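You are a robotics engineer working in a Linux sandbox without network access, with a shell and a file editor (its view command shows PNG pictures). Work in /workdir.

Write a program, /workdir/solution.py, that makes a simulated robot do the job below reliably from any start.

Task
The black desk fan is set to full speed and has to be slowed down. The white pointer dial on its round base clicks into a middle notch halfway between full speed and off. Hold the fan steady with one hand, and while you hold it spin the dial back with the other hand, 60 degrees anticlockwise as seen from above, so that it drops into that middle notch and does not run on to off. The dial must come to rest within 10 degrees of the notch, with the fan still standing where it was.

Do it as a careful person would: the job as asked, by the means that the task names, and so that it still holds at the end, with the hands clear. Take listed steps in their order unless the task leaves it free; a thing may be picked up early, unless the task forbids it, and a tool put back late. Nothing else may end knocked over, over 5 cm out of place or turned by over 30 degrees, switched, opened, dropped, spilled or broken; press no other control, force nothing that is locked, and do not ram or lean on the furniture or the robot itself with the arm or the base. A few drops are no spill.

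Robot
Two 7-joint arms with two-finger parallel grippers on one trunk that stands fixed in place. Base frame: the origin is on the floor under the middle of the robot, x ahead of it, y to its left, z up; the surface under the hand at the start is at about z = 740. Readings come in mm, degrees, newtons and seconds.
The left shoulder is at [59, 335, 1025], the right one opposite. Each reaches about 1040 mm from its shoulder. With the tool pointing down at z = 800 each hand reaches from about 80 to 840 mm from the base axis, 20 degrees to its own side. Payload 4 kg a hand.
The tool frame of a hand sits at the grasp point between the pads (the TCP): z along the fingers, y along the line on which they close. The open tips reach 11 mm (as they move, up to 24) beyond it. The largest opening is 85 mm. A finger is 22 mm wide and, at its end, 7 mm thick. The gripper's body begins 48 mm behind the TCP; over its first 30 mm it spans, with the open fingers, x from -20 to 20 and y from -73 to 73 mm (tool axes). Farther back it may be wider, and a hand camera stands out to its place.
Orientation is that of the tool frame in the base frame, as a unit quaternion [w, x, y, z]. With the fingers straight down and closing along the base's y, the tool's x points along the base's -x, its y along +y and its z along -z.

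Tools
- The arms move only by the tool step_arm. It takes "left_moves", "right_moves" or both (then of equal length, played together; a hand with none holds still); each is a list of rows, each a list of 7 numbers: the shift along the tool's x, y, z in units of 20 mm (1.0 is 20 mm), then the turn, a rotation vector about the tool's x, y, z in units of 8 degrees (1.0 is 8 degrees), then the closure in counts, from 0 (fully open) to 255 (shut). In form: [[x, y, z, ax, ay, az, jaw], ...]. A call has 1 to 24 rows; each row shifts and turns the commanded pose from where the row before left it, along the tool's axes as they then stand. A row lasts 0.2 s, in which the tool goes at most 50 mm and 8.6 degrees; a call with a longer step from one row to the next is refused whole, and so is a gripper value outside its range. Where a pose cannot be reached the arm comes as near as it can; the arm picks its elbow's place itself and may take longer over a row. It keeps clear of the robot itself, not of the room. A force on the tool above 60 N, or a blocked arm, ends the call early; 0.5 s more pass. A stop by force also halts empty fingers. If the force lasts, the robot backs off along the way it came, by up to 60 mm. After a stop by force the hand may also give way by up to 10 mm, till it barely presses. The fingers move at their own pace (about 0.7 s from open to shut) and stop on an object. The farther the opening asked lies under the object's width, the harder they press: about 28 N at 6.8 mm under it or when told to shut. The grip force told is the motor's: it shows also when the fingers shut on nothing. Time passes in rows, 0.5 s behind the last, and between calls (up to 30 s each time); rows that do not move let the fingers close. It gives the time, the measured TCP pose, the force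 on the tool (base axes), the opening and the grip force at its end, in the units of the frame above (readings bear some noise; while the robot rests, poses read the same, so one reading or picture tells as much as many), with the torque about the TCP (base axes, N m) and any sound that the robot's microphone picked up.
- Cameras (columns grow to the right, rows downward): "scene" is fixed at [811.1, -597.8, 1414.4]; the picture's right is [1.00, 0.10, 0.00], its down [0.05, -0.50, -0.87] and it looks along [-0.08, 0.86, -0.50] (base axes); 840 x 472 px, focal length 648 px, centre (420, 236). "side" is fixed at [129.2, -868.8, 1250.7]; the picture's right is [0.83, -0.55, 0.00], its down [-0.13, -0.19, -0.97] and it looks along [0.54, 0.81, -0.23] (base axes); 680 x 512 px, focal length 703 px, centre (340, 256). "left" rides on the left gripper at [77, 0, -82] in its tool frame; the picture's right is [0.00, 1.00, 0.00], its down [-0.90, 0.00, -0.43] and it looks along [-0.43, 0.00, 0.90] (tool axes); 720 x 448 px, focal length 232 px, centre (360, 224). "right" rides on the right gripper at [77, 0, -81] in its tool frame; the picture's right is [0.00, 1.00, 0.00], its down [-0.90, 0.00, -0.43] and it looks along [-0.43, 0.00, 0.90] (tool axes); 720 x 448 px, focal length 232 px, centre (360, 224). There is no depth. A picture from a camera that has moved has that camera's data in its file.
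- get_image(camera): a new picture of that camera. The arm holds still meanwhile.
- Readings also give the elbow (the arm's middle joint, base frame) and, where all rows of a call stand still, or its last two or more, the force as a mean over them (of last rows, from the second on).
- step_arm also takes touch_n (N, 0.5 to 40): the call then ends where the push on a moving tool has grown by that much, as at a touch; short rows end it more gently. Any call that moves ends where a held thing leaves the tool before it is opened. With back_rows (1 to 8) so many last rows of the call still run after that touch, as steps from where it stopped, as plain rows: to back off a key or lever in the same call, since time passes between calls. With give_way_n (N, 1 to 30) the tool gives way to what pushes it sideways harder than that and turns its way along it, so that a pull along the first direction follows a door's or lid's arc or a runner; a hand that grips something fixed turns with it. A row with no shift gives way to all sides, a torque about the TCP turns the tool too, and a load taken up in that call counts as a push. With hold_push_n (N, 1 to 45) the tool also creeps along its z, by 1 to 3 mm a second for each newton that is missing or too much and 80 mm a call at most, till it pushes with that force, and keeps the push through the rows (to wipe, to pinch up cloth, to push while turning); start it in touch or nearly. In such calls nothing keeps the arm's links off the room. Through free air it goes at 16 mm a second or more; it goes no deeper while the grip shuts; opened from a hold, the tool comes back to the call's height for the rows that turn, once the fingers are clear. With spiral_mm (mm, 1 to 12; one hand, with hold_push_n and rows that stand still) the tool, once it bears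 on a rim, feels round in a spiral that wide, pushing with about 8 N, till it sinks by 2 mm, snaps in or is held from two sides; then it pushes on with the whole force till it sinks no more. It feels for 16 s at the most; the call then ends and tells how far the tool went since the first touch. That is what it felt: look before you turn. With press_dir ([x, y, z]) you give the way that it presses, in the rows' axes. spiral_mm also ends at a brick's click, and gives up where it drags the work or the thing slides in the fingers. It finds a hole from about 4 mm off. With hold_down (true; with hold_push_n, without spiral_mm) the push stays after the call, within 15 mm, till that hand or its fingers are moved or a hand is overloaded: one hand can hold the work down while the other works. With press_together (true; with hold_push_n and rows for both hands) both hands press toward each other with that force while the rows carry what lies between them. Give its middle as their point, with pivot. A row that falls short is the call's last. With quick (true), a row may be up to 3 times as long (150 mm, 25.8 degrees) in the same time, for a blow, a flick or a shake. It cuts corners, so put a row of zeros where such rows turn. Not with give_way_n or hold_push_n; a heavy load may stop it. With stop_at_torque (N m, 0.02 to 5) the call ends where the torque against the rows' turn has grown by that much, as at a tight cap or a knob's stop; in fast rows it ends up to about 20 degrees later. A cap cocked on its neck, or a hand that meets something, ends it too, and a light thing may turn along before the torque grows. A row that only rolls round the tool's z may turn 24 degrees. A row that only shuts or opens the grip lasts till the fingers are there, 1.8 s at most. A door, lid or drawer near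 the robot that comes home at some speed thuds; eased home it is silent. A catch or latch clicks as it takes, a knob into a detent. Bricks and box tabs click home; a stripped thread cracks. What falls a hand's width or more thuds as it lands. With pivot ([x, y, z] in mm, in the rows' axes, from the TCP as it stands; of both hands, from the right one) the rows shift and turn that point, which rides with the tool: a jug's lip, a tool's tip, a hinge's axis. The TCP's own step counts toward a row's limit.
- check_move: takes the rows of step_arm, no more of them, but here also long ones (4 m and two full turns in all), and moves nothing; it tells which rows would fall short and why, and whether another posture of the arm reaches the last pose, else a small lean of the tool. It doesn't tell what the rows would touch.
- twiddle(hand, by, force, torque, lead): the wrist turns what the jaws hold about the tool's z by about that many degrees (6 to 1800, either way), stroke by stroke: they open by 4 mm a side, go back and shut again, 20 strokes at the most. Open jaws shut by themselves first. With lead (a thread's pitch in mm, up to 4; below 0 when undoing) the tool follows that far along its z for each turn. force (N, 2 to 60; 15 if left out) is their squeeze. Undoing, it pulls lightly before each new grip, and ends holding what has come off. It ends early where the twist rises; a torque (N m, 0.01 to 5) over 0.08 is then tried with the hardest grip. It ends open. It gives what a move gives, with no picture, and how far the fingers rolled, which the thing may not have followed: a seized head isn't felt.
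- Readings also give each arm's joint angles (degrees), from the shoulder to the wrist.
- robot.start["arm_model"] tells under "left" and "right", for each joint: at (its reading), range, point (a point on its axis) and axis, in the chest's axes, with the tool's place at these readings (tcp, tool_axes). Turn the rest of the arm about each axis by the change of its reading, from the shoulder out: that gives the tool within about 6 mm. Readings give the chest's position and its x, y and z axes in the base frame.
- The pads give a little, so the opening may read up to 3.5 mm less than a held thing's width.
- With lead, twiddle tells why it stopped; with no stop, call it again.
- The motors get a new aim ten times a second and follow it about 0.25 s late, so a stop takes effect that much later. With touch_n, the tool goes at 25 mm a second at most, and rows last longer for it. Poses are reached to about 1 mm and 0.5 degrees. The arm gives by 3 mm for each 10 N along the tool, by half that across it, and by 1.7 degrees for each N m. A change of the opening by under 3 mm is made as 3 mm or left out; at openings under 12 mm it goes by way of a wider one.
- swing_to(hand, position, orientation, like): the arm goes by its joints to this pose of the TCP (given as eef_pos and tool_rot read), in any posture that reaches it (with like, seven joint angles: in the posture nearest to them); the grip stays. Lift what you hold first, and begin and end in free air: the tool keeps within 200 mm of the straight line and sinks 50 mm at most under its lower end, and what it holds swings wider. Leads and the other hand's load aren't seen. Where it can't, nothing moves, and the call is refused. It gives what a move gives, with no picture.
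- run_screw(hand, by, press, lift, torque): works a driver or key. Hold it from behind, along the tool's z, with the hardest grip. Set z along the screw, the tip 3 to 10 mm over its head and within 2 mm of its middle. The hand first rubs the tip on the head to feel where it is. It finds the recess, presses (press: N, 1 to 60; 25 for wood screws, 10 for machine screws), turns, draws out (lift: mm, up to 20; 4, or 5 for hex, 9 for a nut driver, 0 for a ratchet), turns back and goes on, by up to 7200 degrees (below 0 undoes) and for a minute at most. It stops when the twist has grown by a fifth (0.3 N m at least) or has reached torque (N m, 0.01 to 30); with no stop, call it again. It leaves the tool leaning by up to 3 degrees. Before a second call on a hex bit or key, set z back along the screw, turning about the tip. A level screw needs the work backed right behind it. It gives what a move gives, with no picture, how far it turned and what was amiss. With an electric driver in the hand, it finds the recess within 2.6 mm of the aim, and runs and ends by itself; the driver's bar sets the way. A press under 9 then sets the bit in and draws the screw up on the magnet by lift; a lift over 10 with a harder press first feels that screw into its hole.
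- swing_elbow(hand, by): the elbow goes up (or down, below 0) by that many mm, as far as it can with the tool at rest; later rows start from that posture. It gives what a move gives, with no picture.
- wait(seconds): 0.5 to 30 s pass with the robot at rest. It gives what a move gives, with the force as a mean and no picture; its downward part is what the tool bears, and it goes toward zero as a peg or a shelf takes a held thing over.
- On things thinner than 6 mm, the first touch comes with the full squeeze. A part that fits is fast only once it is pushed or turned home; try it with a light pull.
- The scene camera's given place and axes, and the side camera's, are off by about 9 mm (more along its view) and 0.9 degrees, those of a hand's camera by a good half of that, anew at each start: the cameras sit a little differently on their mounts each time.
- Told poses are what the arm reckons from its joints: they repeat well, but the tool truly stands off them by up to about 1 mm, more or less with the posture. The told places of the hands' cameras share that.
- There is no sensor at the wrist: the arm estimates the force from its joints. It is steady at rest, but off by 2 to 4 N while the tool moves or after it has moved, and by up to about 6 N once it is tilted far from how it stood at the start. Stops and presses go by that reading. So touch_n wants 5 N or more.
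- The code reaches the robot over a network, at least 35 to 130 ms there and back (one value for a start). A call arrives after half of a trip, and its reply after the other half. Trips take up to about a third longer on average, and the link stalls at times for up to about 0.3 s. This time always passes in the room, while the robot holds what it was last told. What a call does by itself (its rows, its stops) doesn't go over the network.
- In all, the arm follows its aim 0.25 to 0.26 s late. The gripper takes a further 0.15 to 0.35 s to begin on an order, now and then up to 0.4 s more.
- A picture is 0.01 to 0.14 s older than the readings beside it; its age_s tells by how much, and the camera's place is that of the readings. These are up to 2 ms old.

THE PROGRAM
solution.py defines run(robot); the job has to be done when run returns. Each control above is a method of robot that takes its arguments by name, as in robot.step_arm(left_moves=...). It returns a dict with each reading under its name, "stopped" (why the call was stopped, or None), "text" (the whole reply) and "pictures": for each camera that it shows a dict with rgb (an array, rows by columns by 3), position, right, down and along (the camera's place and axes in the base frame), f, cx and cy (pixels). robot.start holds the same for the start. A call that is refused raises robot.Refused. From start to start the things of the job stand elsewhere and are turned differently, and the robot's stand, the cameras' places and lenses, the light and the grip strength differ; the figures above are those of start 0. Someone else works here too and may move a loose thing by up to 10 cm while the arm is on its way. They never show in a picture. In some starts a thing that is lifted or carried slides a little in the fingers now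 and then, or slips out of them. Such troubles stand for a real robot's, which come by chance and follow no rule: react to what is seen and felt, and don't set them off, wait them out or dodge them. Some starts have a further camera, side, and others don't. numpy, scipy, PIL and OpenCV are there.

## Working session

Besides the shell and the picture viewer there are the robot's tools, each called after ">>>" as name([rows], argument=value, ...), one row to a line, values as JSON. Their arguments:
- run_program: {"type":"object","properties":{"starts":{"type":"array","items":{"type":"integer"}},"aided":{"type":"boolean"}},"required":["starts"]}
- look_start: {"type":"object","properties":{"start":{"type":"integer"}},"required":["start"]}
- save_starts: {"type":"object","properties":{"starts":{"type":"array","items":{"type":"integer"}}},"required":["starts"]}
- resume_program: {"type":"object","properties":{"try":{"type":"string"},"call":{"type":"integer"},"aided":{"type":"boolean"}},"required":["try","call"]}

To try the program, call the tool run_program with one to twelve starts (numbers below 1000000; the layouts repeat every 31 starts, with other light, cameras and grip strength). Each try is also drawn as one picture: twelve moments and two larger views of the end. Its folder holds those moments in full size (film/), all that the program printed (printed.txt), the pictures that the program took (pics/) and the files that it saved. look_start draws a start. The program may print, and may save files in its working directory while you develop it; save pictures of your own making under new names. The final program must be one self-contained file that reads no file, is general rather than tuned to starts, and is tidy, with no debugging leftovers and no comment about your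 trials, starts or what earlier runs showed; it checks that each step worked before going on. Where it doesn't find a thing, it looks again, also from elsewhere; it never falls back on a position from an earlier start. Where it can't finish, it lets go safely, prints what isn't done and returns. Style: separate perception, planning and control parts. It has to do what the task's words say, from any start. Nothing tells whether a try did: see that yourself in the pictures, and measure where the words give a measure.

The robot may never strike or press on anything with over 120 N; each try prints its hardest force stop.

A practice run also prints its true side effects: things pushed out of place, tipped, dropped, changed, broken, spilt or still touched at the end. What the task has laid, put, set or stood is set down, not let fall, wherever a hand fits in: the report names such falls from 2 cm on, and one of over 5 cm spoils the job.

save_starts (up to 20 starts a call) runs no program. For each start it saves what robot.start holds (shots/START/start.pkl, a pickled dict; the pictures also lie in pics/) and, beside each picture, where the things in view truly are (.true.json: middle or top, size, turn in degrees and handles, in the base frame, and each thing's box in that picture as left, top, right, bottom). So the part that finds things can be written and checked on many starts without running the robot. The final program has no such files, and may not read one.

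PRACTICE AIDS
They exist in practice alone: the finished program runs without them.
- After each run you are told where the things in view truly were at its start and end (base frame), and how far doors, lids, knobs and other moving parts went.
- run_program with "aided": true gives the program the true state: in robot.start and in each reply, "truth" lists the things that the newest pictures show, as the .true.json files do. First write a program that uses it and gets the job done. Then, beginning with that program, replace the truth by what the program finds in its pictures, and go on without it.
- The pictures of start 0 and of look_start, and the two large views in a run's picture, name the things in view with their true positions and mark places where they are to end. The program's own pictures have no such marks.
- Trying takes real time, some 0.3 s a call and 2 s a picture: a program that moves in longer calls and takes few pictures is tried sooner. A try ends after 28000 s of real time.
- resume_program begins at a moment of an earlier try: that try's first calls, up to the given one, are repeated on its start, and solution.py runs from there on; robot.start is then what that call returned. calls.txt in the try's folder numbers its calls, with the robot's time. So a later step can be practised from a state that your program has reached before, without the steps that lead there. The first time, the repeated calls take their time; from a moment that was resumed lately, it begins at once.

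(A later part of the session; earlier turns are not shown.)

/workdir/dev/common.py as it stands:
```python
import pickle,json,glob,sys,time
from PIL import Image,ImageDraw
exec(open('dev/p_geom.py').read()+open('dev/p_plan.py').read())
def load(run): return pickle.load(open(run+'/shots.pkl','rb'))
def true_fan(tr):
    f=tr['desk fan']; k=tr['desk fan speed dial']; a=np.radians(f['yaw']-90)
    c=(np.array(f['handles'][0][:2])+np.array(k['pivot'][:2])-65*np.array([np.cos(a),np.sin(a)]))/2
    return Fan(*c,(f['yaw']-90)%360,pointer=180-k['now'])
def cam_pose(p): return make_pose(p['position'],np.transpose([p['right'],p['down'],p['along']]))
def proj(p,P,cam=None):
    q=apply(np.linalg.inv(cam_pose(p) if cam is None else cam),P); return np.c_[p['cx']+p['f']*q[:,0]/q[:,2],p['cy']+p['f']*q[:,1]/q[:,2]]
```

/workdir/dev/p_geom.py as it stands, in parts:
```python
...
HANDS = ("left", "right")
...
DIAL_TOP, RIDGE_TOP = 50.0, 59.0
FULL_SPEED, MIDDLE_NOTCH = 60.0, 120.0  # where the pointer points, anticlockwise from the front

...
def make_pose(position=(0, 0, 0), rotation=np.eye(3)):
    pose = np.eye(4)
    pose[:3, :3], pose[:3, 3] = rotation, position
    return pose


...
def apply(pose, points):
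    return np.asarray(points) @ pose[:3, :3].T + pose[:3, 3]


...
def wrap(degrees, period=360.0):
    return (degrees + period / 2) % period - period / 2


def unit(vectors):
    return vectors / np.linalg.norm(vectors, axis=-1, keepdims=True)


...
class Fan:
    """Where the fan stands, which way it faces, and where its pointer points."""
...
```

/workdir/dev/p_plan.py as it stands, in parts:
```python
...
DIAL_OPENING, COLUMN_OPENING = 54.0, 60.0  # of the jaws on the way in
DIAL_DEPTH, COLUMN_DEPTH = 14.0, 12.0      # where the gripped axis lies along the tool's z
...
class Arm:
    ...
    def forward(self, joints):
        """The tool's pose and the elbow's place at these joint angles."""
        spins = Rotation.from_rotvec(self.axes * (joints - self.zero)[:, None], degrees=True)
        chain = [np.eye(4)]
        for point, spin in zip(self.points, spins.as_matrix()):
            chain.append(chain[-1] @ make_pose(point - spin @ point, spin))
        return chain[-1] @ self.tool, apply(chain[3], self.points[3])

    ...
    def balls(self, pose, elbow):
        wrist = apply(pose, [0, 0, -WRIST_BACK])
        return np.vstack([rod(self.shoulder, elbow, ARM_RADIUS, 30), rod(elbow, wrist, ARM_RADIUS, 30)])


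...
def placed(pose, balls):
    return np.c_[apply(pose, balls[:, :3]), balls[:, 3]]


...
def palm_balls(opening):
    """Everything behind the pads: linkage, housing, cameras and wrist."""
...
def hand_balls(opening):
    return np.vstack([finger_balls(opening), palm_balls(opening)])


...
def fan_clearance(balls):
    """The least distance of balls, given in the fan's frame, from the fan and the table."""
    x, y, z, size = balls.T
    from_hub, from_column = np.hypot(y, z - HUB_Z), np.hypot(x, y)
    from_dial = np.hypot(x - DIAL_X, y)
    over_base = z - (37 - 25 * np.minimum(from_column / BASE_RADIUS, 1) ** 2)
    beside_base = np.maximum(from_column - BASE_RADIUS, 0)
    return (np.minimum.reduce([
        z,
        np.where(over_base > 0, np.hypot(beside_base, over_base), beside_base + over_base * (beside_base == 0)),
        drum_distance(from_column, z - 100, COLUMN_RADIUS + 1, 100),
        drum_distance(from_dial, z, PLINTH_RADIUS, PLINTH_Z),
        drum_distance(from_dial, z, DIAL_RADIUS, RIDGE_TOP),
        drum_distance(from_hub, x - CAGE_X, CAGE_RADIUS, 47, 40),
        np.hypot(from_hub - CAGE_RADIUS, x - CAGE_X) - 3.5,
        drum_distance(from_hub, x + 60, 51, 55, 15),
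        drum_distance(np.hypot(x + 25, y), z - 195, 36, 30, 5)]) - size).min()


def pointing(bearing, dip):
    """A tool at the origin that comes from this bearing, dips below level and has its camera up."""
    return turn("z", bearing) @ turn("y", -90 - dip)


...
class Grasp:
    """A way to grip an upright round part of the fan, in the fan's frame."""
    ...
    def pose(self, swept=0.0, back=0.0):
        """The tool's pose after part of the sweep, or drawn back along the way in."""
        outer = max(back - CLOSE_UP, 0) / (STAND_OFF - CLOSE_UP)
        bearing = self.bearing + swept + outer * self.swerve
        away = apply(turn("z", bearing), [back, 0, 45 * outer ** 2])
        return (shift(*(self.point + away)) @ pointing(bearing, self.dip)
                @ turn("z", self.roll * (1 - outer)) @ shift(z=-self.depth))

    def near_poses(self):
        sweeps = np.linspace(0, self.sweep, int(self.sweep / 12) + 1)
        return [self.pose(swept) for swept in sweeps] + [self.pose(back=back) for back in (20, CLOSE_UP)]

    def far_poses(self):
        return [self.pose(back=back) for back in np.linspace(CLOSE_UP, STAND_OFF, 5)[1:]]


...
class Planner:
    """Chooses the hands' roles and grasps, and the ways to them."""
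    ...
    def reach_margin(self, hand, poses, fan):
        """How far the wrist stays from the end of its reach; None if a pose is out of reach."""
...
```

View /workdir/view/a.png

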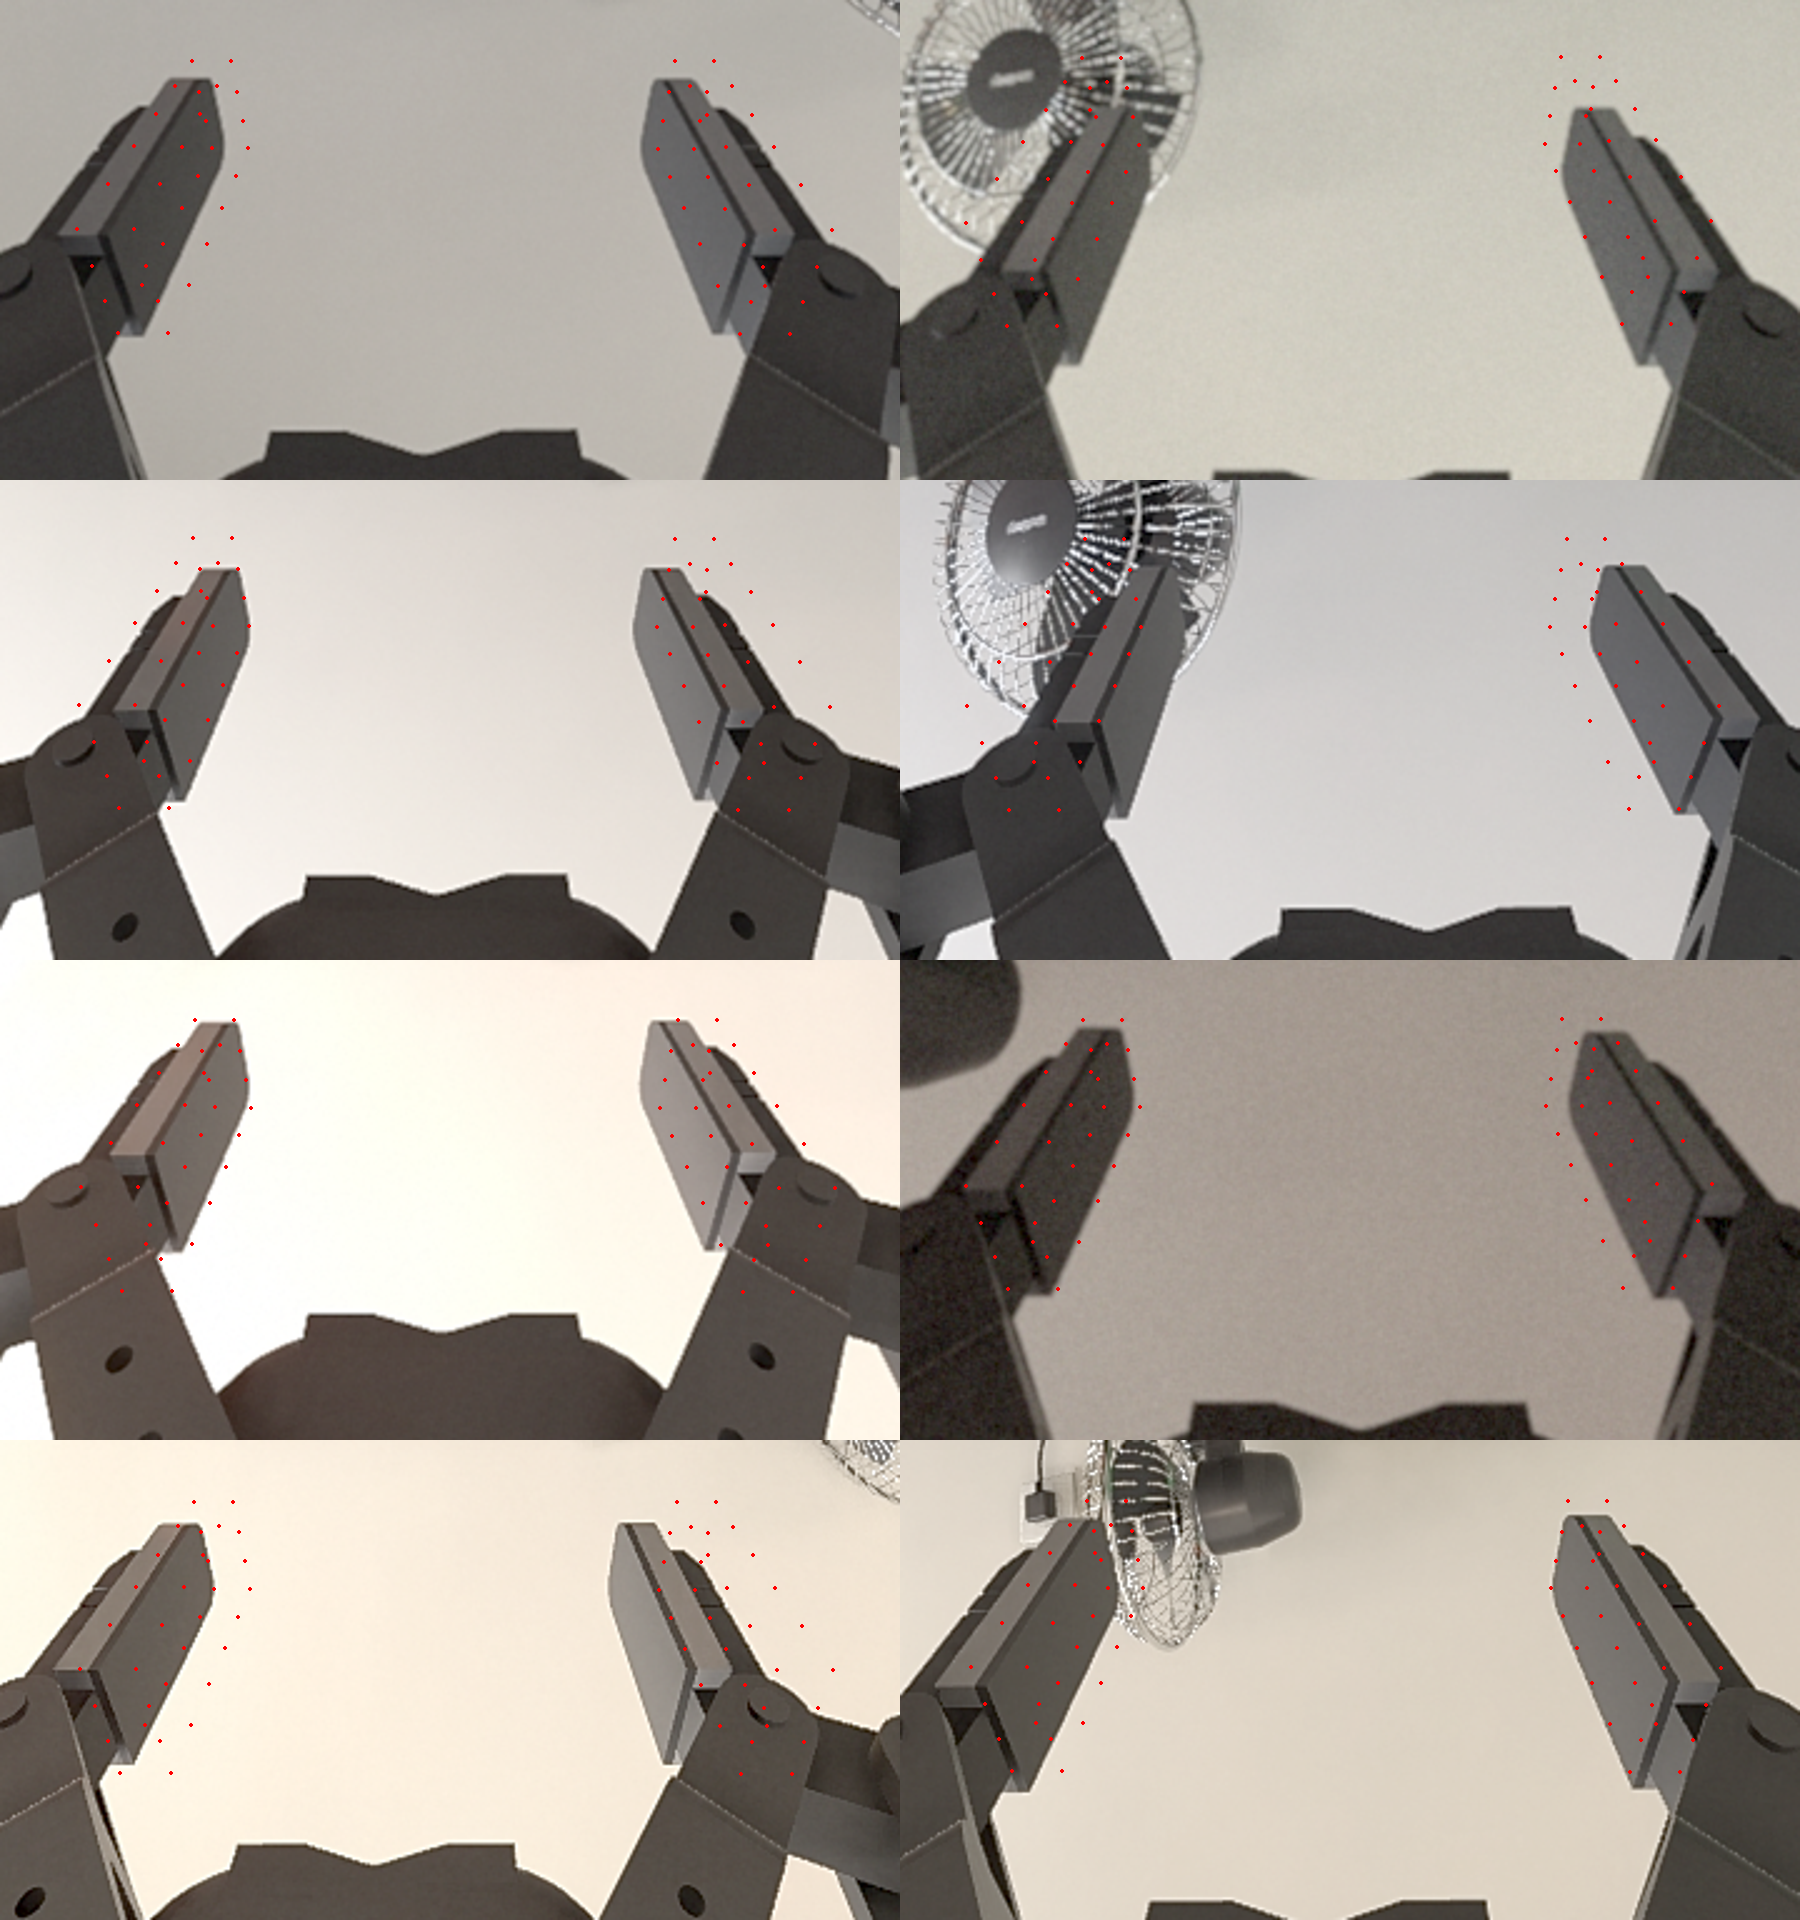

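```bash
cd /workdir && python - <<'E'
exec(open('dev/common.py').read())
def pose_of(r,hand):
    w,*v=r[hand+'_tool_rot']; return make_pose(r[hand+'_eef_pos'],Rotation.from_quat([*v,w]).as_matrix())
for s in range(0,31,4):
    d=pickle.load(open(f'shots/{s}/start.pkl','rb'))
    for h in HANDS:
        p=d['pictures'][h]; m=np.linalg.inv(pose_of(d,h))@cam_pose(p)
        print(s,h,np.round(m[:3,3],2),np.round(Rotation.from_matrix(m[:3,:3]).as_euler('xyz',degrees=True),2),p['f'],d[h+'_eef_pos'],np.round(d[h+'_joint angles']))
S=Image.new('RGB',(720*2,448*4)); i=0
for run in ['runs/006_start10','runs/006_start29','runs/006_start27','runs/006_start17']:
    for s in load(run):
        if s['tag']=='survey' and s['cam'] in HANDS:
            S.paste(Image.fromarray(s['pic']['rgb']),(720*(i%2),448*(i//2))); i+=1
S.save('view/a.png')
E
```

```text
0 left [ 76.   -0.7 -82.2] [-2.557e+01 -1.000e-02  9.005e+01] 232.0 [483.7, 248.0, 1022.0] [ -7.  20. -25.  88.   9.  73. 161.]
0 right [ 77.86  -0.4  -81.24] [-2.556e+01 -1.000e-02  8.998e+01] 232.0 [514.7, -173.5, 1021.1] [ -8.  32. -45.  78.  22.  80. 143.]
4 left [ 77.4  -0.9 -82.5] [-2.552e+01  1.000e-02  8.991e+01] 232.0 [450.9, 303.7, 1084.7] [-46.  40. -95.  85.  40.  97. 135.]
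4 right [ 77.3    0.91 -81.4 ] [-2.554e+01  1.000e-02  8.998e+01] 232.0 [450.9, -87.8, 1042.0] [ 16.  23. -23.  80.   9.  78. 140.]
8 left [ 77.9  -0.2 -82. ] [-2.561e+01 -8.000e-02  8.990e+01] 232.0 [570.8, 345.7, 989.8] [-35.  46. -69.  75.  43.  86. 150.]
8 right [ 76.9    1.01 -80.9 ] [-25.61  -0.09  89.86] 232.0 [512.5, -180.1, 1036.8] [ -9.  31. -47.  77.  22.  82. 143.]
12 left [ 76.7   0.8 -82.3] [-2.546e+01  3.000e-02  9.003e+01] 232.0 [457.6, 293.0, 1072.7] [-39.  24. -66.  86.  22.  84. 153.]
12 right [ 76.4   -1.05 -81.3 ] [-2.544e+01  7.000e-02  9.001e+01] 232.0 [447.7, -103.1, 1032.2] [  9.  23. -31.  83.  12.  77. 139.]
16 left [ 77.4    0.66 -81.8 ] [-25.59   0.    89.94] 232.0 [456.6, 294.8, 1051.8] [132. -45.  79.  92.  45.  96. 128.]
16 right [ 76.2   -0.15 -81.4 ] [-2.559e+01  5.000e-02  8.991e+01] 232.0 [533.0, -106.4, 1025.4] [  8.  34. -32.  68.  17.  82. 142.]
20 left [ 76.4   0.5 -81.9] [-2.549e+01  1.000e-02  9.002e+01] 232.0 [525.8, 341.7, 993.2] [  28.   28.   46.   87.  -21.   74. -159.]
20 right [ 76.7   -0.45 -81.4 ] [-2.545e+01 -1.000e-02  8.998e+01] 232.0 [435.5, -148.1, 1072.4] [ -1.  18. -38.  83.  11.  82. 143.]
24 left [ 76.64   0.65 -82.05] [-25.53  -0.17  90.  ] 232.0 [476.8, 332.0, 1040.3] [-46.  34. -76.  88.  33.  84. 149.]
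24 right [ 76.5   -0.75 -81.7 ] [-25.46  -0.13  90.  ] 232.0 [446.1, -111.8, 1076.7] [ 12.  20. -26.  78.   9.  84. 143.]
28 left [ 77.83   0.9  -82.66] [-25.41  -0.12  89.98] 232.0 [422.5, 181.2, 1077.3] [ -2.  14. -31.  87.   7.  81. 151.]
28 right [ 75.84  -0.15 -81.25] [-2.545e+01 -3.000e-02  8.994e+01] 232.0 [428.3, -168.3, 1080.7] [-11.  18. -48.  85.  13.  83. 143.]
```

View /workdir/view/a.png

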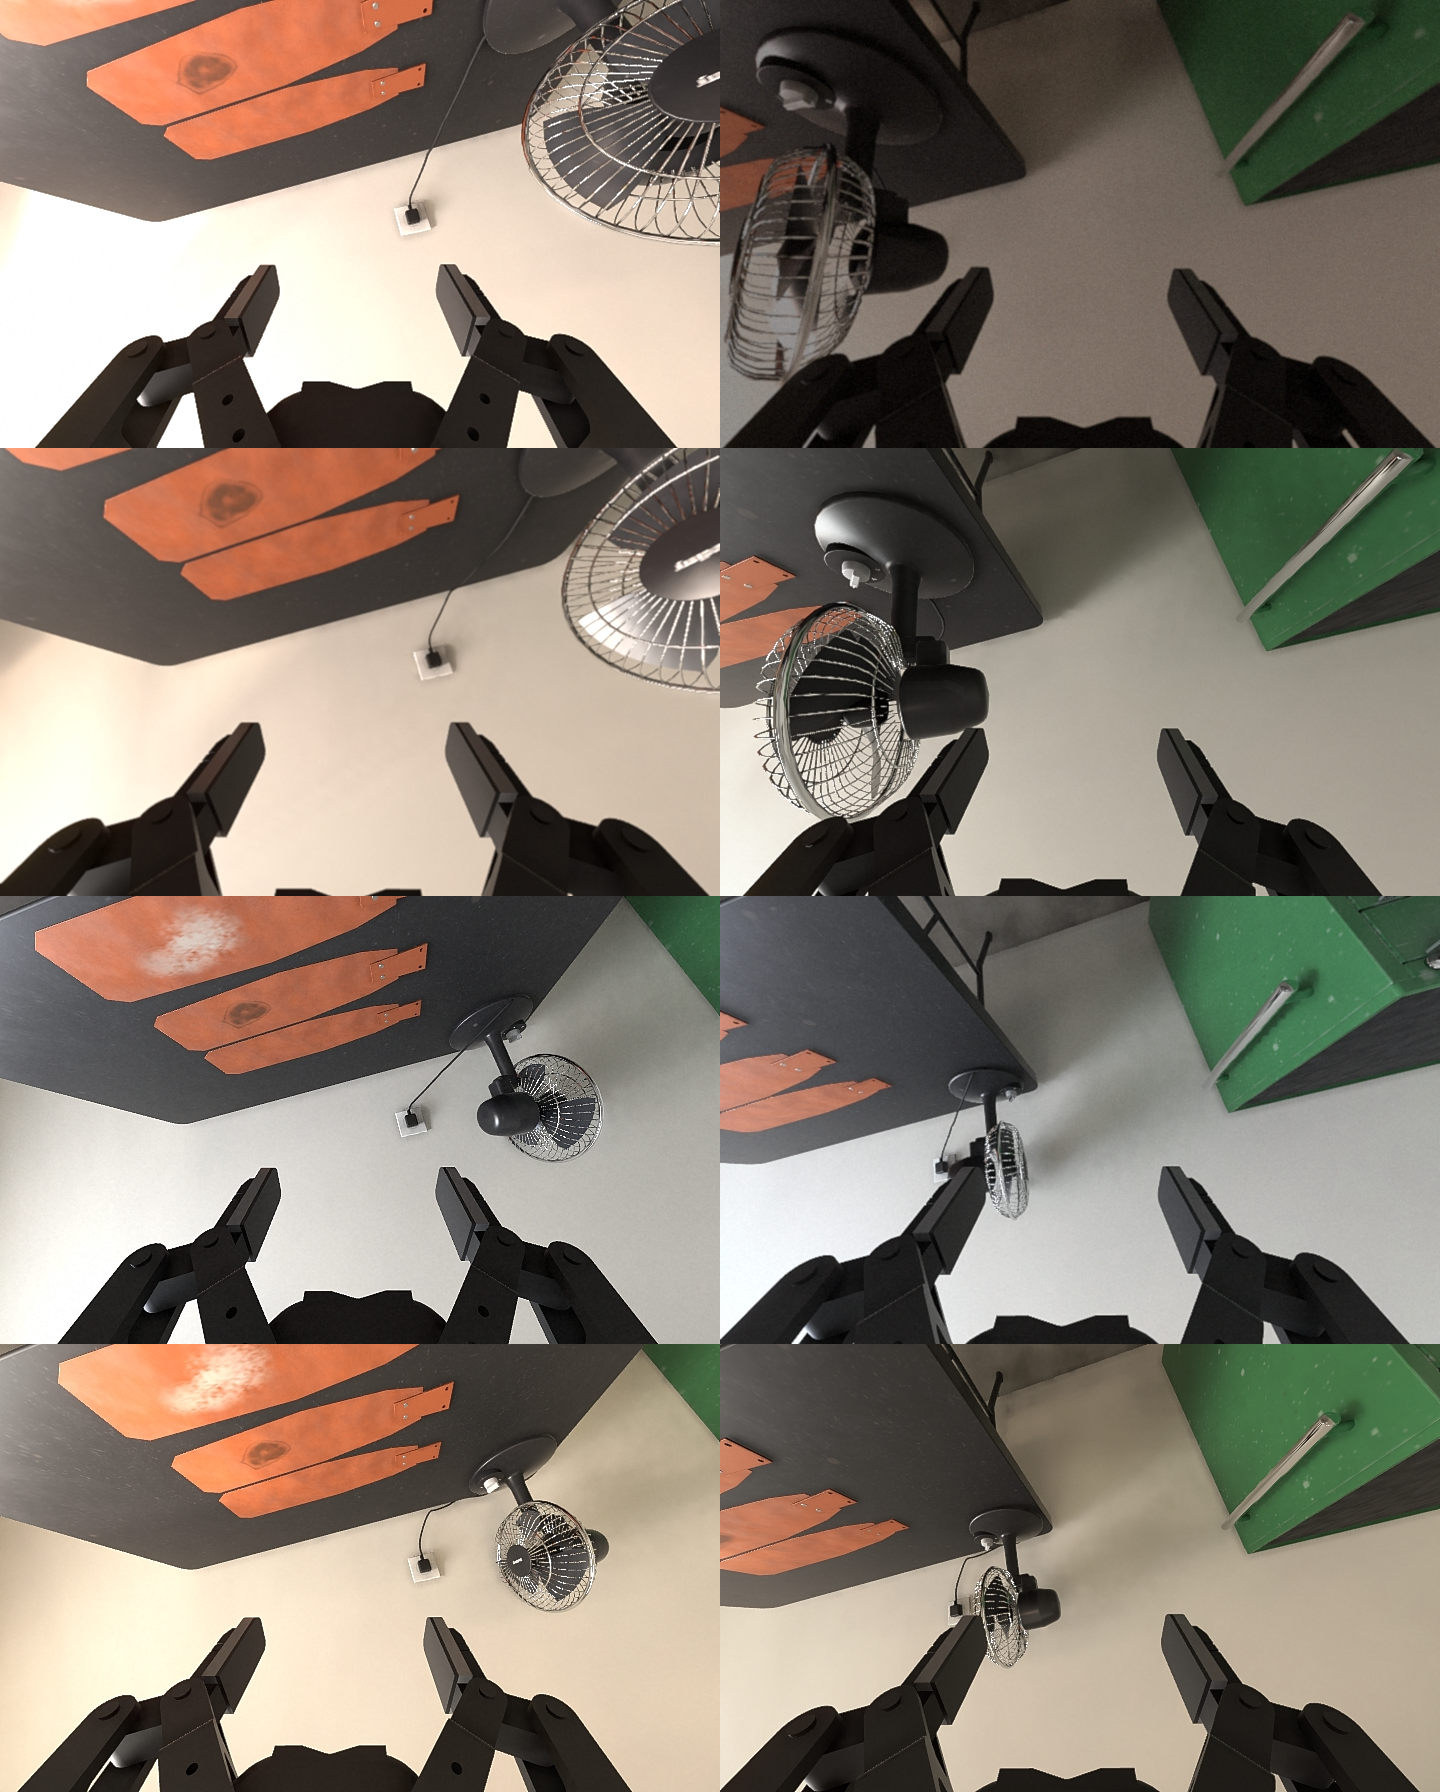

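```bash
cd /workdir && cp dev/p_plan.py dev/p_plan_v1.py && python - <<'E'
s=open('dev/p_plan.py').read()
s=s.replace('''    return (np.minimum.reduce([
        z,
''','''    return (np.minimum.reduce([
''').replace('''from the fan and the table."""''','''from the fan."""''')
s=s.replace('''def pointing(bearing, dip):''','''def cord_clearance(balls, fan):
    """The least distance of balls from the wedge in which the cord may hang on its way to the wall."""
    x, y, z = (balls[:, :3] - apply(fan.pose, CORD_EXIT)).T
    along = np.hypot(x, y)
    off = np.abs(wrap(np.degrees(np.arctan2(y, x)) - np.mean(CORD_HEADINGS))) - np.ptp(CORD_HEADINGS) / 2
    beside = along * np.sin(np.radians(np.minimum(off, 90)))
    above = z * np.cos(np.radians(CORD_RISE)) - along * np.sin(np.radians(CORD_RISE))
    outside = np.hypot(np.maximum(beside, 0), np.maximum(above, 0))
    return (outside + np.minimum(np.maximum(beside, above), 0) - balls[:, 3] - CORD_RADIUS).min()


def pointing(bearing, dip):''')
open('dev/p_plan.py','w').write(s)
g=open('dev/p_geom.py').read()
g=g.replace('''FULL_SPEED, MIDDLE''','''CORD_EXIT, CORD_RADIUS = (0.0, 88.0, 12.0), 3.0
CORD_HEADINGS, CORD_RISE = (-58.0, -25.0), 24.0
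FULL_SPEED, MIDDLE''')
open('dev/p_geom.py','w').write(g)
E
cat > dev/t2.py <<'E'
exec(open('dev/common.py').read())
def truth(s):
    t=json.load(open(f'shots/{s}/pics/000_scene.true.json'))['things']
    f=[x for x in t if x['name']=='desk fan'][0]
    return Fan(*f['handles'][0][:2], (f['yaw']-90)%360)
P=Planner(pickle.load(open('shots/0/start.pkl','rb')))
for s in (8,27,22,25,16,5,0):
    f=truth(s); print(s,f)
    for b in range(100,184,8):
        out=[]
        for h,roll in ((90,0),(100,0),(108,0),(90,16),(90,-16),(100,-16)):
            g=Grasp((0,0,h),COLUMN_DEPTH,COLUMN_OPENING,b,0,roll)
            c=min(cord_clearance(placed(f.pose@p,hand_balls(60)),f) for p in g.near_poses()+g.far_poses())
            k=min(fan_clearance(placed(p,palm_balls(60))) for p in g.near_poses())
            out.append('%4.0f/%3.0f'%(c,k))
        print('  ',b,*out,P.reach_margin('right',g.near_poses(),f))
E
python dev/t2.py
```

```text
8 Fan(x=781.0, y=95.0, facing=74.0, z=740.0, pointer=60.0)
   100   14/ 12   24/  7   31/  4    6/ 16   17/  5   24/ -1 82.8464497772103
   108   13/ 19   22/ 17   29/ 14    2/ 16   21/ 12   25/  7 115.52689990601755
   116   10/ 19   19/ 25   26/ 17   -2/ 16   21/ 16   28/ 16 142.0911108850347
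   124    6/ 19   15/ 27   23/ 20   -5/ 16   20/ 16   29/ 26 161.1246339500749
   132    3/ 19   12/ 29   19/ 23   -9/ 16   17/ 16   26/ 26 171.46422336237288
   140   -1/ 19    9/ 29   16/ 27  -12/ 16   14/ 16   23/ 26 172.41705052131215
   148   -5/ 19    4/ 29   11/ 26  -16/ 16   10/ 16   19/ 26 163.9169245279959
   156   -9/ 19   -1/ 25    6/ 18  -20/ 16    5/ 16   14/ 26 146.5402452227804
   164  -14/ 19   -6/ 20    1/ 13  -24/ 16   -0/ 16    9/ 26 121.37311347243372
   172  -18/ 19  -12/ 18   -6/ 11  -29/ 16   -7/ 16   -1/ 24 89.79721349899137
   180  -26/ 19  -17/ 18  -12/ 11  -34/ 16  -13/ 16  -12/ 20 53.28272974044614
27 Fan(x=909.0, y=30.0, facing=74.0, z=740.0, pointer=60.0)
   100   14/ 12   24/  7   31/  4    6/ 16   17/  5   24/ -1 35.28931812797816
   108   13/ 19   22/ 17   29/ 14    2/ 16   21/ 12   25/  7 61.496640811774455
   116   10/ 19   19/ 25   26/ 17   -2/ 16   21/ 16   28/ 16 80.34761783033412
   124    6/ 19   15/ 27   23/ 20   -5/ 16   20/ 16   29/ 26 90.80594362503552
   132    3/ 19   12/ 29   19/ 23   -9/ 16   17/ 16   26/ 26 92.24879349700598
   140   -1/ 19    9/ 29   16/ 27  -12/ 16   14/ 16   23/ 26 84.58735174802928
   148   -5/ 19    4/ 29   11/ 26  -16/ 16   10/ 16   19/ 26 68.28512372613068
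   156   -9/ 19   -1/ 25    6/ 18  -20/ 16    5/ 16   14/ 26 44.26547092274075
   164  -14/ 19   -6/ 20    1/ 13  -24/ 16   -0/ 16    9/ 26 13.74984337818239
   172  -18/ 19  -12/ 18   -6/ 11  -29/ 16   -7/ 16   -1/ 24 None
   180  -26/ 19  -17/ 18  -12/ 11  -34/ 16  -13/ 16  -12/ 20 None
22 Fan(x=859.0, y=48.0, facing=98.0, z=740.0, pointer=60.0)
   100   14/ 12   20/  7   26/  4    5/ 16   14/  5   22/ -1 124.89805684293162
   108   12/ 19   17/ 17   22/ 14    1/ 16   12/ 12   18/  7 129.0877133445889
   116    9/ 19   12/ 25   17/ 17   -3/ 16    9/ 16   12/ 16 123.98457103381702
   124    4/ 19    7/ 27   11/ 20   -8/ 16    4/ 16    5/ 26 109.91685544386053
   132   -1/ 19    1/ 29    4/ 23  -13/ 16   -3/ 16   -3/ 26 87.73985332519317
   140   -7/ 19   -6/ 29   -2/ 27  -18/ 16  -12/ 16   -9/ 26 58.668953361186254
   148  -14/ 19  -14/ 29   -8/ 26  -24/ 16  -22/ 16  -14/ 26 24.087927947919297
   156  -24/ 19  -19/ 25  -13/ 18  -30/ 16  -27/ 16  -20/ 26 None
   164  -31/ 19  -25/ 20  -20/ 13  -40/ 16  -33/ 16  -27/ 26 None
   172  -39/ 19  -33/ 18  -28/ 11  -46/ 16  -41/ 16  -35/ 24 None
   180  -49/ 19  -45/ 18  -42/ 11  -54/ 16  -51/ 16  -46/ 20 None
25 Fan(x=822.0, y=-3.0, facing=100.0, z=740.0, pointer=60.0)
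   100   13/ 12   20/  7   26/  4    5/ 16   14/  5   21/ -1 180.0444817658023
   108   11/ 19   16/ 17   21/ 14    1/ 16   12/ 12   16/  7 179.49196507915258
   116    8/ 19   11/ 25   16/ 17   -3/ 16    7/ 16   10/ 16 169.49766518369165
   124    4/ 19    5/ 27   10/ 20   -8/ 16    1/ 16    2/ 26 150.74147581478815
   132   -2/ 19   -2/ 29    3/ 23  -14/ 16   -7/ 16   -4/ 26 124.38780906524266
   140   -9/ 19   -9/ 29   -3/ 27  -20/ 16  -16/ 16   -9/ 26 91.86112756086777
   148  -18/ 19  -14/ 29   -8/ 26  -24/ 16  -22/ 16  -14/ 26 54.642215343035446
   156  -27/ 19  -19/ 25  -14/ 18  -31/ 16  -27/ 16  -22/ 26 14.131833455822061
   164  -33/ 19  -27/ 20  -22/ 13  -41/ 16  -35/ 16  -29/ 26 None
   172  -42/ 19  -34/ 18  -30/ 11  -50/ 16  -43/ 16  -38/ 24 None
   180  -54/ 19  -50/ 18  -44/ 11  -54/ 16  -54/ 16  -50/ 20 None
16 Fan(x=797.0, y=78.0, facing=103.0, z=740.0, pointer=60.0)
   100   12/ 12   19/  7   25/  4    5/ 16   13/  5   20/ -1 165.23788839073188
   108    9/ 19   14/ 17   20/ 14    1/ 16    9/ 12   14/  7 167.9156985227388
   116    5/ 19    8/ 25   14/ 17   -4/ 16    3/ 16    8/ 16 161.12866290428803
   124    0/ 19    2/ 27    8/ 20   -8/ 16   -3/ 16    1/ 26 145.3373551921345
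   132   -6/ 19   -5/ 29    3/ 23  -14/ 16  -12/ 16   -5/ 26 121.54018245098962
   140  -14/ 19   -9/ 29   -3/ 27  -20/ 16  -18/ 16  -10/ 26 91.07094407706097
   148  -23/ 19  -15/ 29   -9/ 26  -26/ 16  -23/ 16  -17/ 26 55.38809127525019
   156  -29/ 19  -21/ 25  -16/ 18  -35/ 16  -30/ 16  -23/ 26 15.916698750337218
   164  -35/ 19  -29/ 20  -24/ 13  -41/ 16  -37/ 16  -31/ 26 None
   172  -43/ 19  -40/ 18  -34/ 11  -50/ 16  -47/ 16  -42/ 24 None
   180  -60/ 19  -55/ 18  -50/ 11  -60/ 16  -60/ 16  -55/ 20 None
5 Fan(x=772.0, y=31.0, facing=129.0, z=740.0, pointer=60.0)
   100    6/ 12   15/  7   22/  4    5/ 16    5/  5   15/ -1 175.0065157304408
   108   -0/ 19    9/ 17   16/ 14   -1/ 16   -1/ 12    8/  7 147.2073394429019
   116   -6/ 19    1/ 25    9/ 17  -10/ 16   -7/ 16    1/ 16 113.51683586356887
   124  -13/ 19   -6/ 27    0/ 20  -17/ 16  -13/ 16   -7/ 26 75.45157923009276
   132  -20/ 19  -13/ 29   -8/ 23  -23/ 16  -21/ 16  -15/ 26 34.410961648760576
   140  -28/ 19  -23/ 29  -18/ 27  -31/ 16  -31/ 16  -25/ 26 None
   148  -41/ 19  -36/ 29  -30/ 26  -41/ 16  -42/ 16  -37/ 26 None
   156  -58/ 19  -55/ 25  -52/ 18  -58/ 16  -58/ 16  -55/ 26 None
   164  -95/ 19  -95/ 20  -95/ 13  -95/ 16  -95/ 16  -95/ 26 None
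   172 -139/ 19 -138/ 18 -138/ 11 -139/ 16 -139/ 16 -138/ 24 None
   180 -164/ 19 -155/ 18 -148/ 11 -164/ 16 -164/ 16 -155/ 20 None
0 Fan(x=834.0, y=67.0, facing=149.0, z=740.0, pointer=60.0)
   100    3/ 12   11/  7   18/  4   -2/ 16    2/  5   10/ -1 31.37504296921611
   108   -5/ 19    3/ 17   10/ 14   -7/ 16   -7/ 12    1/  7 None
   116  -12/ 19   -6/ 25   -1/ 17  -16/ 16  -15/ 16   -8/ 16 None
   124  -22/ 19  -16/ 27  -12/ 20  -21/ 16  -25/ 16  -20/ 26 None
   132  -38/ 19  -33/ 29  -28/ 23  -38/ 16  -38/ 16  -33/ 26 None
   140  -64/ 19  -64/ 29  -64/ 27  -64/ 16  -64/ 16  -64/ 26 None
   148 -107/ 19 -104/ 29 -104/ 26 -107/ 16 -107/ 16 -104/ 26 None
   156 -149/ 19 -140/ 25 -133/ 18 -149/ 16 -149/ 16 -140/ 26 None
   164 -152/ 19 -145/ 20 -138/ 13 -152/ 16 -152/ 16 -145/ 26 None
   172  -97/ 19  -97/ 18  -97/ 11  -97/ 16  -97/ 16  -97/ 24 None
   180  -25/ 19  -25/ 18  -25/ 11  -25/ 16  -25/ 16  -25/ 20 None
```

```bash
cd /workdir && grep -h "survey\|swing " runs/006_start*/printed.txt | sed -E 's/err.*op [0-9.]+ [0-9.]+//' | cut -c1-90; python - <<'E'
import pickle,numpy as np
for s in range(31):
    d=pickle.load(open(f'/workdir/shots/{s}/start.pkl','rb'))
    print(s,np.round(d['left_eef_pos']),np.round(d['left_joint angles']),np.round(d['right_eef_pos']),np.round(d['right_joint angles']),d['left_tool_rot'])
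print(d['arm_model']['left']['range'])
E
```

```text
4.9 survey left  q [ 17 -25  10 131  19  26 175] None [] | ([787.0, 26.0, 877.0], -93.0, 0
4.9 survey right  q [ -7 -24  -3 131 -10  25 176] None [] | ([787.0, 26.0, 877.0], -93.0, 
swing clearance 68.32156059706531
19.6 swing right  q [-15  84  -4  44  97 -92 -52] None [] | ([787.0, 26.0, 877.0], -93.0, 
swing clearance 80.17713702311949
29.3 swing left  q [-26  61 -11 116  77 -64  -2] None [] | ([787.0, 26.0, 877.0], -93.0, 0
4.9 survey left  q [ 17 -25  10 131  20  26 174] None [] | ([563.0, 17.0, 877.0], -62.0, 0
4.9 survey right  q [ -7 -24  -3 131 -10  26 176] None [] | ([563.0, 17.0, 877.0], -62.0, 
swing clearance 9.559896840227566
21.4 swing left  q [ -24   92  -41   33  146 -107  -62] None [] | ([563.0, 17.0, 877.0], -
swing clearance 79.52598368957547
31.7 swing right  q [-34  64  -8 108 115 -74 -11] None [] | ([563.0, 17.0, 877.0], -62.0, 
4.4 survey left  q [-111   33 -143  130   62   47  133] None [] | ([789.0, 100.0, 877.0], 
4.4 survey right  q [ -7 -24  -3 131  -9  25 174] None [] | ([789.0, 100.0, 877.0], -97.0,
swing clearance 78.05347974830318
18.3 swing right  q [ -9  82  -5  49  94 -87 -48] None [] | ([789.0, 100.0, 877.0], -97.0,
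swing clearance 95.86172233773686
26.8 swing left  q [-35  62 -10 102  96 -67 -16] None [] | ([789.0, 100.0, 877.0], -97.0, 
5.3 survey left  q [ -99   38 -142  130   67   57  126] None [] | ([906.0, 93.0, 877.0], -
5.3 survey right  q [ -7 -24  -3 131 -11  25 177] None [] | ([906.0, 93.0, 877.0], -8.0, 0
swing clearance 100.71326652086657
15.6 swing left  q [-22  71 -10  90  68 -74 -14] None [] | ([906.0, 93.0, 877.0], -8.0, 0)
swing clearance 93.7723492039828
24.8 swing right  q [ 18  64  -9 113  -2 -75   8] None [] | ([906.0, 93.0, 877.0], -8.0, 0
4.3 survey left  q [ 16 -25   9 131  18  26 176] None [] | ([909.0, 30.0, 877.0], 164.0, 0
4.3 survey right  q [  3 -24   2 131   3  25 162] None [] | ([909.0, 30.0, 877.0], 164.0, 
swing clearance 83.11350655255377
17.0 swing right  q [-13  75  -9  72  76 -71 -30] None [] | ([909.0, 30.0, 877.0], 164.0, 
swing clearance 92.05511501825072
28.8 swing left  q [-22  78  -6  59  91 -72 -43] None [] | ([909.0, 30.0, 877.0], 164.0, 0
5.0 survey left  q [ 20 -25  11 131  23  27 172] None [] | ([584.0, 68.0, 877.0], -28.0, 0
5.0 survey right  q [ -5 -24  -2 131  -8  25 174] None [] | ([584.0, 68.0, 877.0], -28.0, 
swing clearance 28.11439287923602
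24.1 swing left  q [ -28   88  -23   37  130 -110  -55] None [] | ([618.0, 24.0, 877.0], -
swing clearance 82.84778070613913
34.2 swing right  q [-29  58  -9 114 104 -66 -10] None [] | ([618.0, 24.0, 877.0], -62.0, 
swing clearance 78.29564944614083
41.1 swing left  q [ -21   82   -5   50  112 -106  -46] None [] | ([618.0, 24.0, 877.0], -
swing clearance -140.4749696518693
46.4 swing right  q [  42   53   -8   82   90   10 -103] stopped (right hand): the arm was
swing clearance 6.251726502560371
51.7 swing left  q [-50  68  -9 106  98 -82  -7] None ['stops so far: 1'] | ([672.0, 284.0
swing clearance 6.236003427603016
59.2 swing right  q [ 62  58 -11 125 -46 -81   4] None ['stops so far: 1'] | ([698.0, 290.
4.7 survey left  q [ 16 -25   9 131  19  26 175] None [] | ([726.0, 100.0, 877.0], -79.0, 
4.7 survey right  q [  2 -24   1 131   1  25 164] None [] | ([726.0, 100.0, 877.0], -79.0,
swing clearance 35.956415311285085
18.9 swing left  q [-31  74  -6  70 106 -90 -36] None [] | ([726.0, 100.0, 877.0], -79.0, 
swing clearance -37.41223787314118
26.7 swing right  q [  73   70  -10   69 -101  -87   40] None [] | ([726.0, 100.0, 877.0],
4.5 survey left  q [-107   35 -143  130   64   51  130] None [] | ([781.0, 95.0, 877.0], 1
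4.5 survey right  q [ -7 -24  -3 131 -10  25 175] None [] | ([781.0, 95.0, 877.0], 164.0, 
swing clearance 89.52506080575614
17.6 swing right  q [-12  75  -8  71  89 -80 -33] None [] | ([781.0, 95.0, 877.0], 164.0, 
swing clearance 91.86593206757311
26.6 swing left  q [-35  70  -9  81 100 -75 -30] None [] | ([781.0, 95.0, 877.0], 164.0, 0
0 [ 484.  248. 1022.] [ -7.  20. -25.  88.   9.  73. 161.] [ 515. -174. 1021.] [ -8.  32. -45.  78.  22.  80. 143.] [0.0, 0.0, 1.0, 0.0]
1 [ 503.  207. 1040.] [-14.  28. -48.  80.  21.  81. 146.] [ 521. -153. 1038.] [ -2.  31. -40.  73.  20.  82. 144.] [0.001, -0.001, 1.0, 0.0]
2 [ 468.  278. 1042.] [-35.  27. -65.  89.  24.  80. 149.] [ 503. -206. 1002.] [-16.  31. -51.  85.  24.  75. 143.] [0.001, 0.0, 1.0, 0.0]
3 [ 486.  242. 1043.] [ -8.  20. -28.  85.  10.  77. 159.] [ 443. -124. 1048.] [  2.  22. -38.  84.  14.  79. 139.] [0.0, 0.0, 1.0, 0.0]
4 [ 451.  304. 1085.] [-46.  40. -95.  85.  40.  97. 135.] [ 451.  -88. 1042.] [ 16.  23. -23.  80.   9.  78. 140.] [0.0, 0.0, 1.0, 0.0]
5 [ 488.  239. 1069.] [ -3.  19. -21.  80.   7.  82. 162.] [ 429. -165. 1084.] [ -9.  18. -45.  84.  12.  84. 144.] [0.0, 0.0, 1.0, 0.0]
6 [ 484.  247. 1043.] [-20.  24. -47.  85.  18.  79. 153.] [ 533. -105. 1019.] [  8.  35. -33.  69.  18.  82. 141.] [0.0, 0.0, 1.0, 0.0]
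7 [ 509.  190. 1026.] [ -6.  28. -37.  80.  16.  78. 149.] [ 474. -266. 1087.] [-35.  30. -73.  80.  28.  90. 144.] [0.0, 0.0, 1.0, 0.0]
8 [571. 346. 990.] [-35.  46. -69.  75.  43.  86. 150.] [ 512. -180. 1037.] [ -9.  31. -47.  77.  22.  82. 143.] [0.0, 0.0, 1.0, 0.0]
9 [ 478.  259. 1040.] [-16.  20. -36.  87.  12.  77. 159.] [ 500. -213. 1008.] [-19.  32. -56.  85.  27.  77. 141.] [0.0, 0.0, 1.0, 0.0]
10 [ 478.  259. 1012.] [ -9.  20. -25.  91.   9.  71. 162.] [ 500. -213.  991.] [-20.  33. -57.  87.  28.  75. 140.] [0.0, 0.0, 1.0, 0.0]
11 [ 474.  267. 1043.] [138. -47.  82.  90.  46.  96. 126.] [ 506. -199. 1053.] [-13.  29. -50.  77.  22.  84. 145.] [0.001, -0.001, 1.0, 0.0]
12 [ 458.  293. 1073.] [-39.  24. -66.  86.  22.  84. 153.] [ 448. -103. 1032.] [  9.  23. -31.  83.  12.  77. 139.] [0.0, 0.0, 1.0, 0.0]
13 [549. 288. 986.] [-27.  39. -58.  80.  33.  78. 148.] [ 423. -180. 1086.] [-12.  16. -46.  85.  12.  83. 146.] [0.0, 0.0, 1.0, 0.0]
14 [ 444.  312. 1071.] [-49.  29. -80.  89.  28.  86. 148.] [ 434. -153. 1090.] [ -4.  18. -41.  81.  12.  85. 143.] [0.0, 0.001, 1.0, -0.001]
15 [ 459.  290. 1057.] [-40.  26. -69.  88.  25.  82. 150.] [ 507. -197.  993.] [-14.  32. -50.  85.  25.  74. 142.] [0.001, 0.0, 1.0, 0.0]
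16 [ 457.  295. 1052.] [132. -45.  79.  92.  45.  96. 128.] [ 533. -106. 1025.] [  8.  34. -32.  68.  17.  82. 142.] [0.0, 0.0, 1.0, 0.001]
17 [ 478.  259. 1041.] [-29.  26. -59.  86.  23.  80. 149.] [ 430. -161. 1072.] [ -8.  18. -44.  85.  13.  82. 143.] [0.0, 0.0, 1.0, 0.0]
18 [ 481.  253. 1018.] [-28.  29. -60.  89.  25.  77. 146.] [ 486. -244. 1053.] [-28.  30. -65.  83.  28.  84. 143.] [0.0, 0.0, 1.0, 0.0]
19 [ 543.  363. 1021.] [  26.   30.   50.   80.  -23.   80. -156.] [ 513. -179. 1013.] [ -8.  31. -45.  80.  22.  78. 143.] [0.001, 0.0, 1.0, -0.002]
20 [526. 342. 993.] [  28.   28.   46.   87.  -21.   74. -159.] [ 436. -148. 1072.] [ -1.  18. -38.  83.  11.  82. 143.] [0.0, 0.0, 1.0, 0.0]
21 [ 466.  280. 1058.] [134. -40.  87.  90.  40.  92. 134.] [ 434. -152. 1058.] [ -6.  20. -43.  86.  14.  80. 142.] [0.001, -0.001, 1.0, 0.0]
22 [ 463.  285. 1055.] [-38.  26. -68.  88.  25.  82. 149.] [ 503. -205. 1007.] [-16.  31. -52.  84.  24.  76. 143.] [0.002, 0.001, 1.0, 0.001]
23 [518. 340. 990.] [  40.   35.   68.   90.  -33.   78. -148.] [ 441. -129. 1050.] [  1.  21. -38.  84.  13.  79. 140.] [0.0, 0.0, 1.0, 0.0]
24 [ 477.  332. 1040.] [-46.  34. -76.  88.  33.  84. 149.] [ 446. -112. 1077.] [ 12.  20. -26.  78.   9.  84. 143.] [0.001, 0.001, 1.0, 0.0]
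25 [ 487.  242. 1021.] [ -7.  21. -27.  88.  10.  74. 159.] [ 529. -230.  981.] [-19.  36. -53.  83.  29.  75. 143.] [0.001, -0.002, 1.0, -0.001]
26 [ 474.  265. 1040.] [-32.  28. -63.  88.  25.  80. 147.] [ 449. -100. 1078.] [ 14.  21. -24.  76.   9.  84. 142.] [0.0, 0.0, 1.0, 0.0]
27 [ 426.  173. 1085.] [ -4.  15. -36.  85.   9.  83. 148.] [ 442. -128. 1083.] [  5.  20. -33.  79.  11.  84. 142.] [0.0, 0.001, 1.0, 0.0]
28 [ 422.  181. 1077.] [ -2.  14. -31.  87.   7.  81. 151.] [ 428. -168. 1081.] [-11.  18. -48.  85.  13.  83. 143.] [0.001, 0.0, 1.0, 0.0]
29 [ 477.  260. 1012.] [-18.  22. -40.  91.  15.  72. 156.] [ 520. -157. 1020.] [ -2.  31. -38.  76.  19.  79. 144.] [0.0, 0.0, 1.0, 0.0]
30 [ 451.  303. 1050.] [-47.  39. -91.  91.  39.  90. 136.] [ 450.  -92. 1056.] [ 17.  22. -21.  79.   8.  81. 142.] [0.001, 0.001, 1.0, 0.0]
[[-175.0, 175.0], [-126.0, 126.0], [-175.0, 175.0], [2.0, 145.0], [-175.0, 175.0], [-117.0, 117.0], [-175.0, 175.0]]
```

```bash
cd /workdir && cat > dev/t3.py <<'E'
exec(open('dev/common.py').read())
import re
P=Planner(pickle.load(open('shots/0/start.pkl','rb')))
for s in (1,3,8,10,14,17,27,29):
    L=open(f'runs/006_start{s}/printed.txt').read().split('\n'); q={}; t0=0
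    sh=load(f'runs/006_start{s}'); fan=true_fan(sh[0]['truth'])
    for l in L:
        m=re.match(r'([\d.]+) (survey|swing) (\w+) .* q \[([^\]]*)\]',l)
        if not m: continue
        h=m[3]; j=np.array(m[4].split(),float)
        if m[2]=='swing':
            A=P.arms[h]; ps=[A.forward(x) for x in np.linspace(q[h],j,30)]
            T=np.array([p[:3,3] for p,e in ps]); d=unit(T[-1]-T[0]); r=T-T[0]; dev=np.linalg.norm(r-np.clip(r@d,0,r[-1]@d)[:,None]*d,axis=1).max()
            B=[np.vstack([placed(p,hand_balls(85)),A.balls(p,e)]) for p,e in ps]
            fc=[fan_clearance(placed(np.linalg.inv(fan.pose),b)) for b in B]
            print(s,h,'dt %.1f maxdq %.0f dev %.0f sink %.0f fan %.0f (end %.0f) table %.0f ymax %.0f xmax %.0f'%(float(m[1])-t0,np.abs(j-q[h]).max(),dev,min(T[0,2],T[-1,2])-T[:,2].min(),min(fc),fc[-1],min((b[:,2]-b[:,3]).min() for b in B)-740,max((np.abs(b[:,1])+b[:,3]).max() for b in B),max((b[:,0]+b[:,3]).max() for b in B)))
        q[h]=j; t0=float(m[1])
E
python dev/t3.py
```

```text
1 right dt 14.7 maxdq 228 dev 359 sink 0 fan 67 (end 96) table 81 ymax 542 xmax 914
1 left dt 9.7 maxdq 177 dev 118 sink 0 fan 105 (end 148) table 67 ymax 544 xmax 681
3 left dt 14.2 maxdq 211 dev 260 sink 0 fan 42 (end 104) table 80 ymax 661 xmax 820
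3 right dt 7.8 maxdq 124 dev 334 sink 0 fan -38 (end 165) table 73 ymax 401 xmax 702
8 right dt 13.1 maxdq 208 dev 271 sink 0 fan 92 (end 121) table 82 ymax 468 xmax 862
8 left dt 9.0 maxdq 160 dev 210 sink 0 fan 127 (end 145) table 68 ymax 694 xmax 787
10 left dt 16.5 maxdq 236 dev 383 sink 0 fan -3 (end 123) table 84 ymax 561 xmax 788
10 right dt 10.3 maxdq 187 dev 236 sink 0 fan 150 (end 152) table 59 ymax 594 xmax 697
14 right dt 13.9 maxdq 222 dev 339 sink 0 fan 73 (end 95) table 84 ymax 466 xmax 906
14 left dt 8.5 maxdq 149 dev 152 sink 0 fan 94 (end 138) table 75 ymax 674 xmax 709
17 left dt 10.3 maxdq 140 dev 127 sink 0 fan 108 (end 136) table 76 ymax 683 xmax 810
17 right dt 9.2 maxdq 169 dev 122 sink 0 fan 129 (end 139) table 61 ymax 405 xmax 748
27 right dt 12.7 maxdq 192 dev 209 sink 0 fan 84 (end 122) table 79 ymax 475 xmax 883
27 left dt 11.8 maxdq 219 dev 243 sink 0 fan 95 (end 151) table 60 ymax 592 xmax 907
29 left dt 19.1 maxdq 227 dev 377 sink 0 fan 22 (end 120) table 84 ymax 637 xmax 817
29 right dt 10.1 maxdq 184 dev 202 sink 0 fan 180 (end 180) table 78 ymax 556 xmax 682
29 left dt 6.9 maxdq 18 dev 4 sink 0 fan 96 (end 96) table 79 ymax 637 xmax 748
29 right dt 5.3 maxdq 93 dev 107 sink 87 fan -85 (end -55) table -9 ymax 556 xmax 683
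29 left dt 5.3 maxdq 56 dev 28 sink 0 fan 96 (end 197) table 62 ymax 682 xmax 730
29 right dt 7.5 maxdq 136 dev 228 sink 51 fan -55 (end 44) table 11 ymax 383 xmax 651
```

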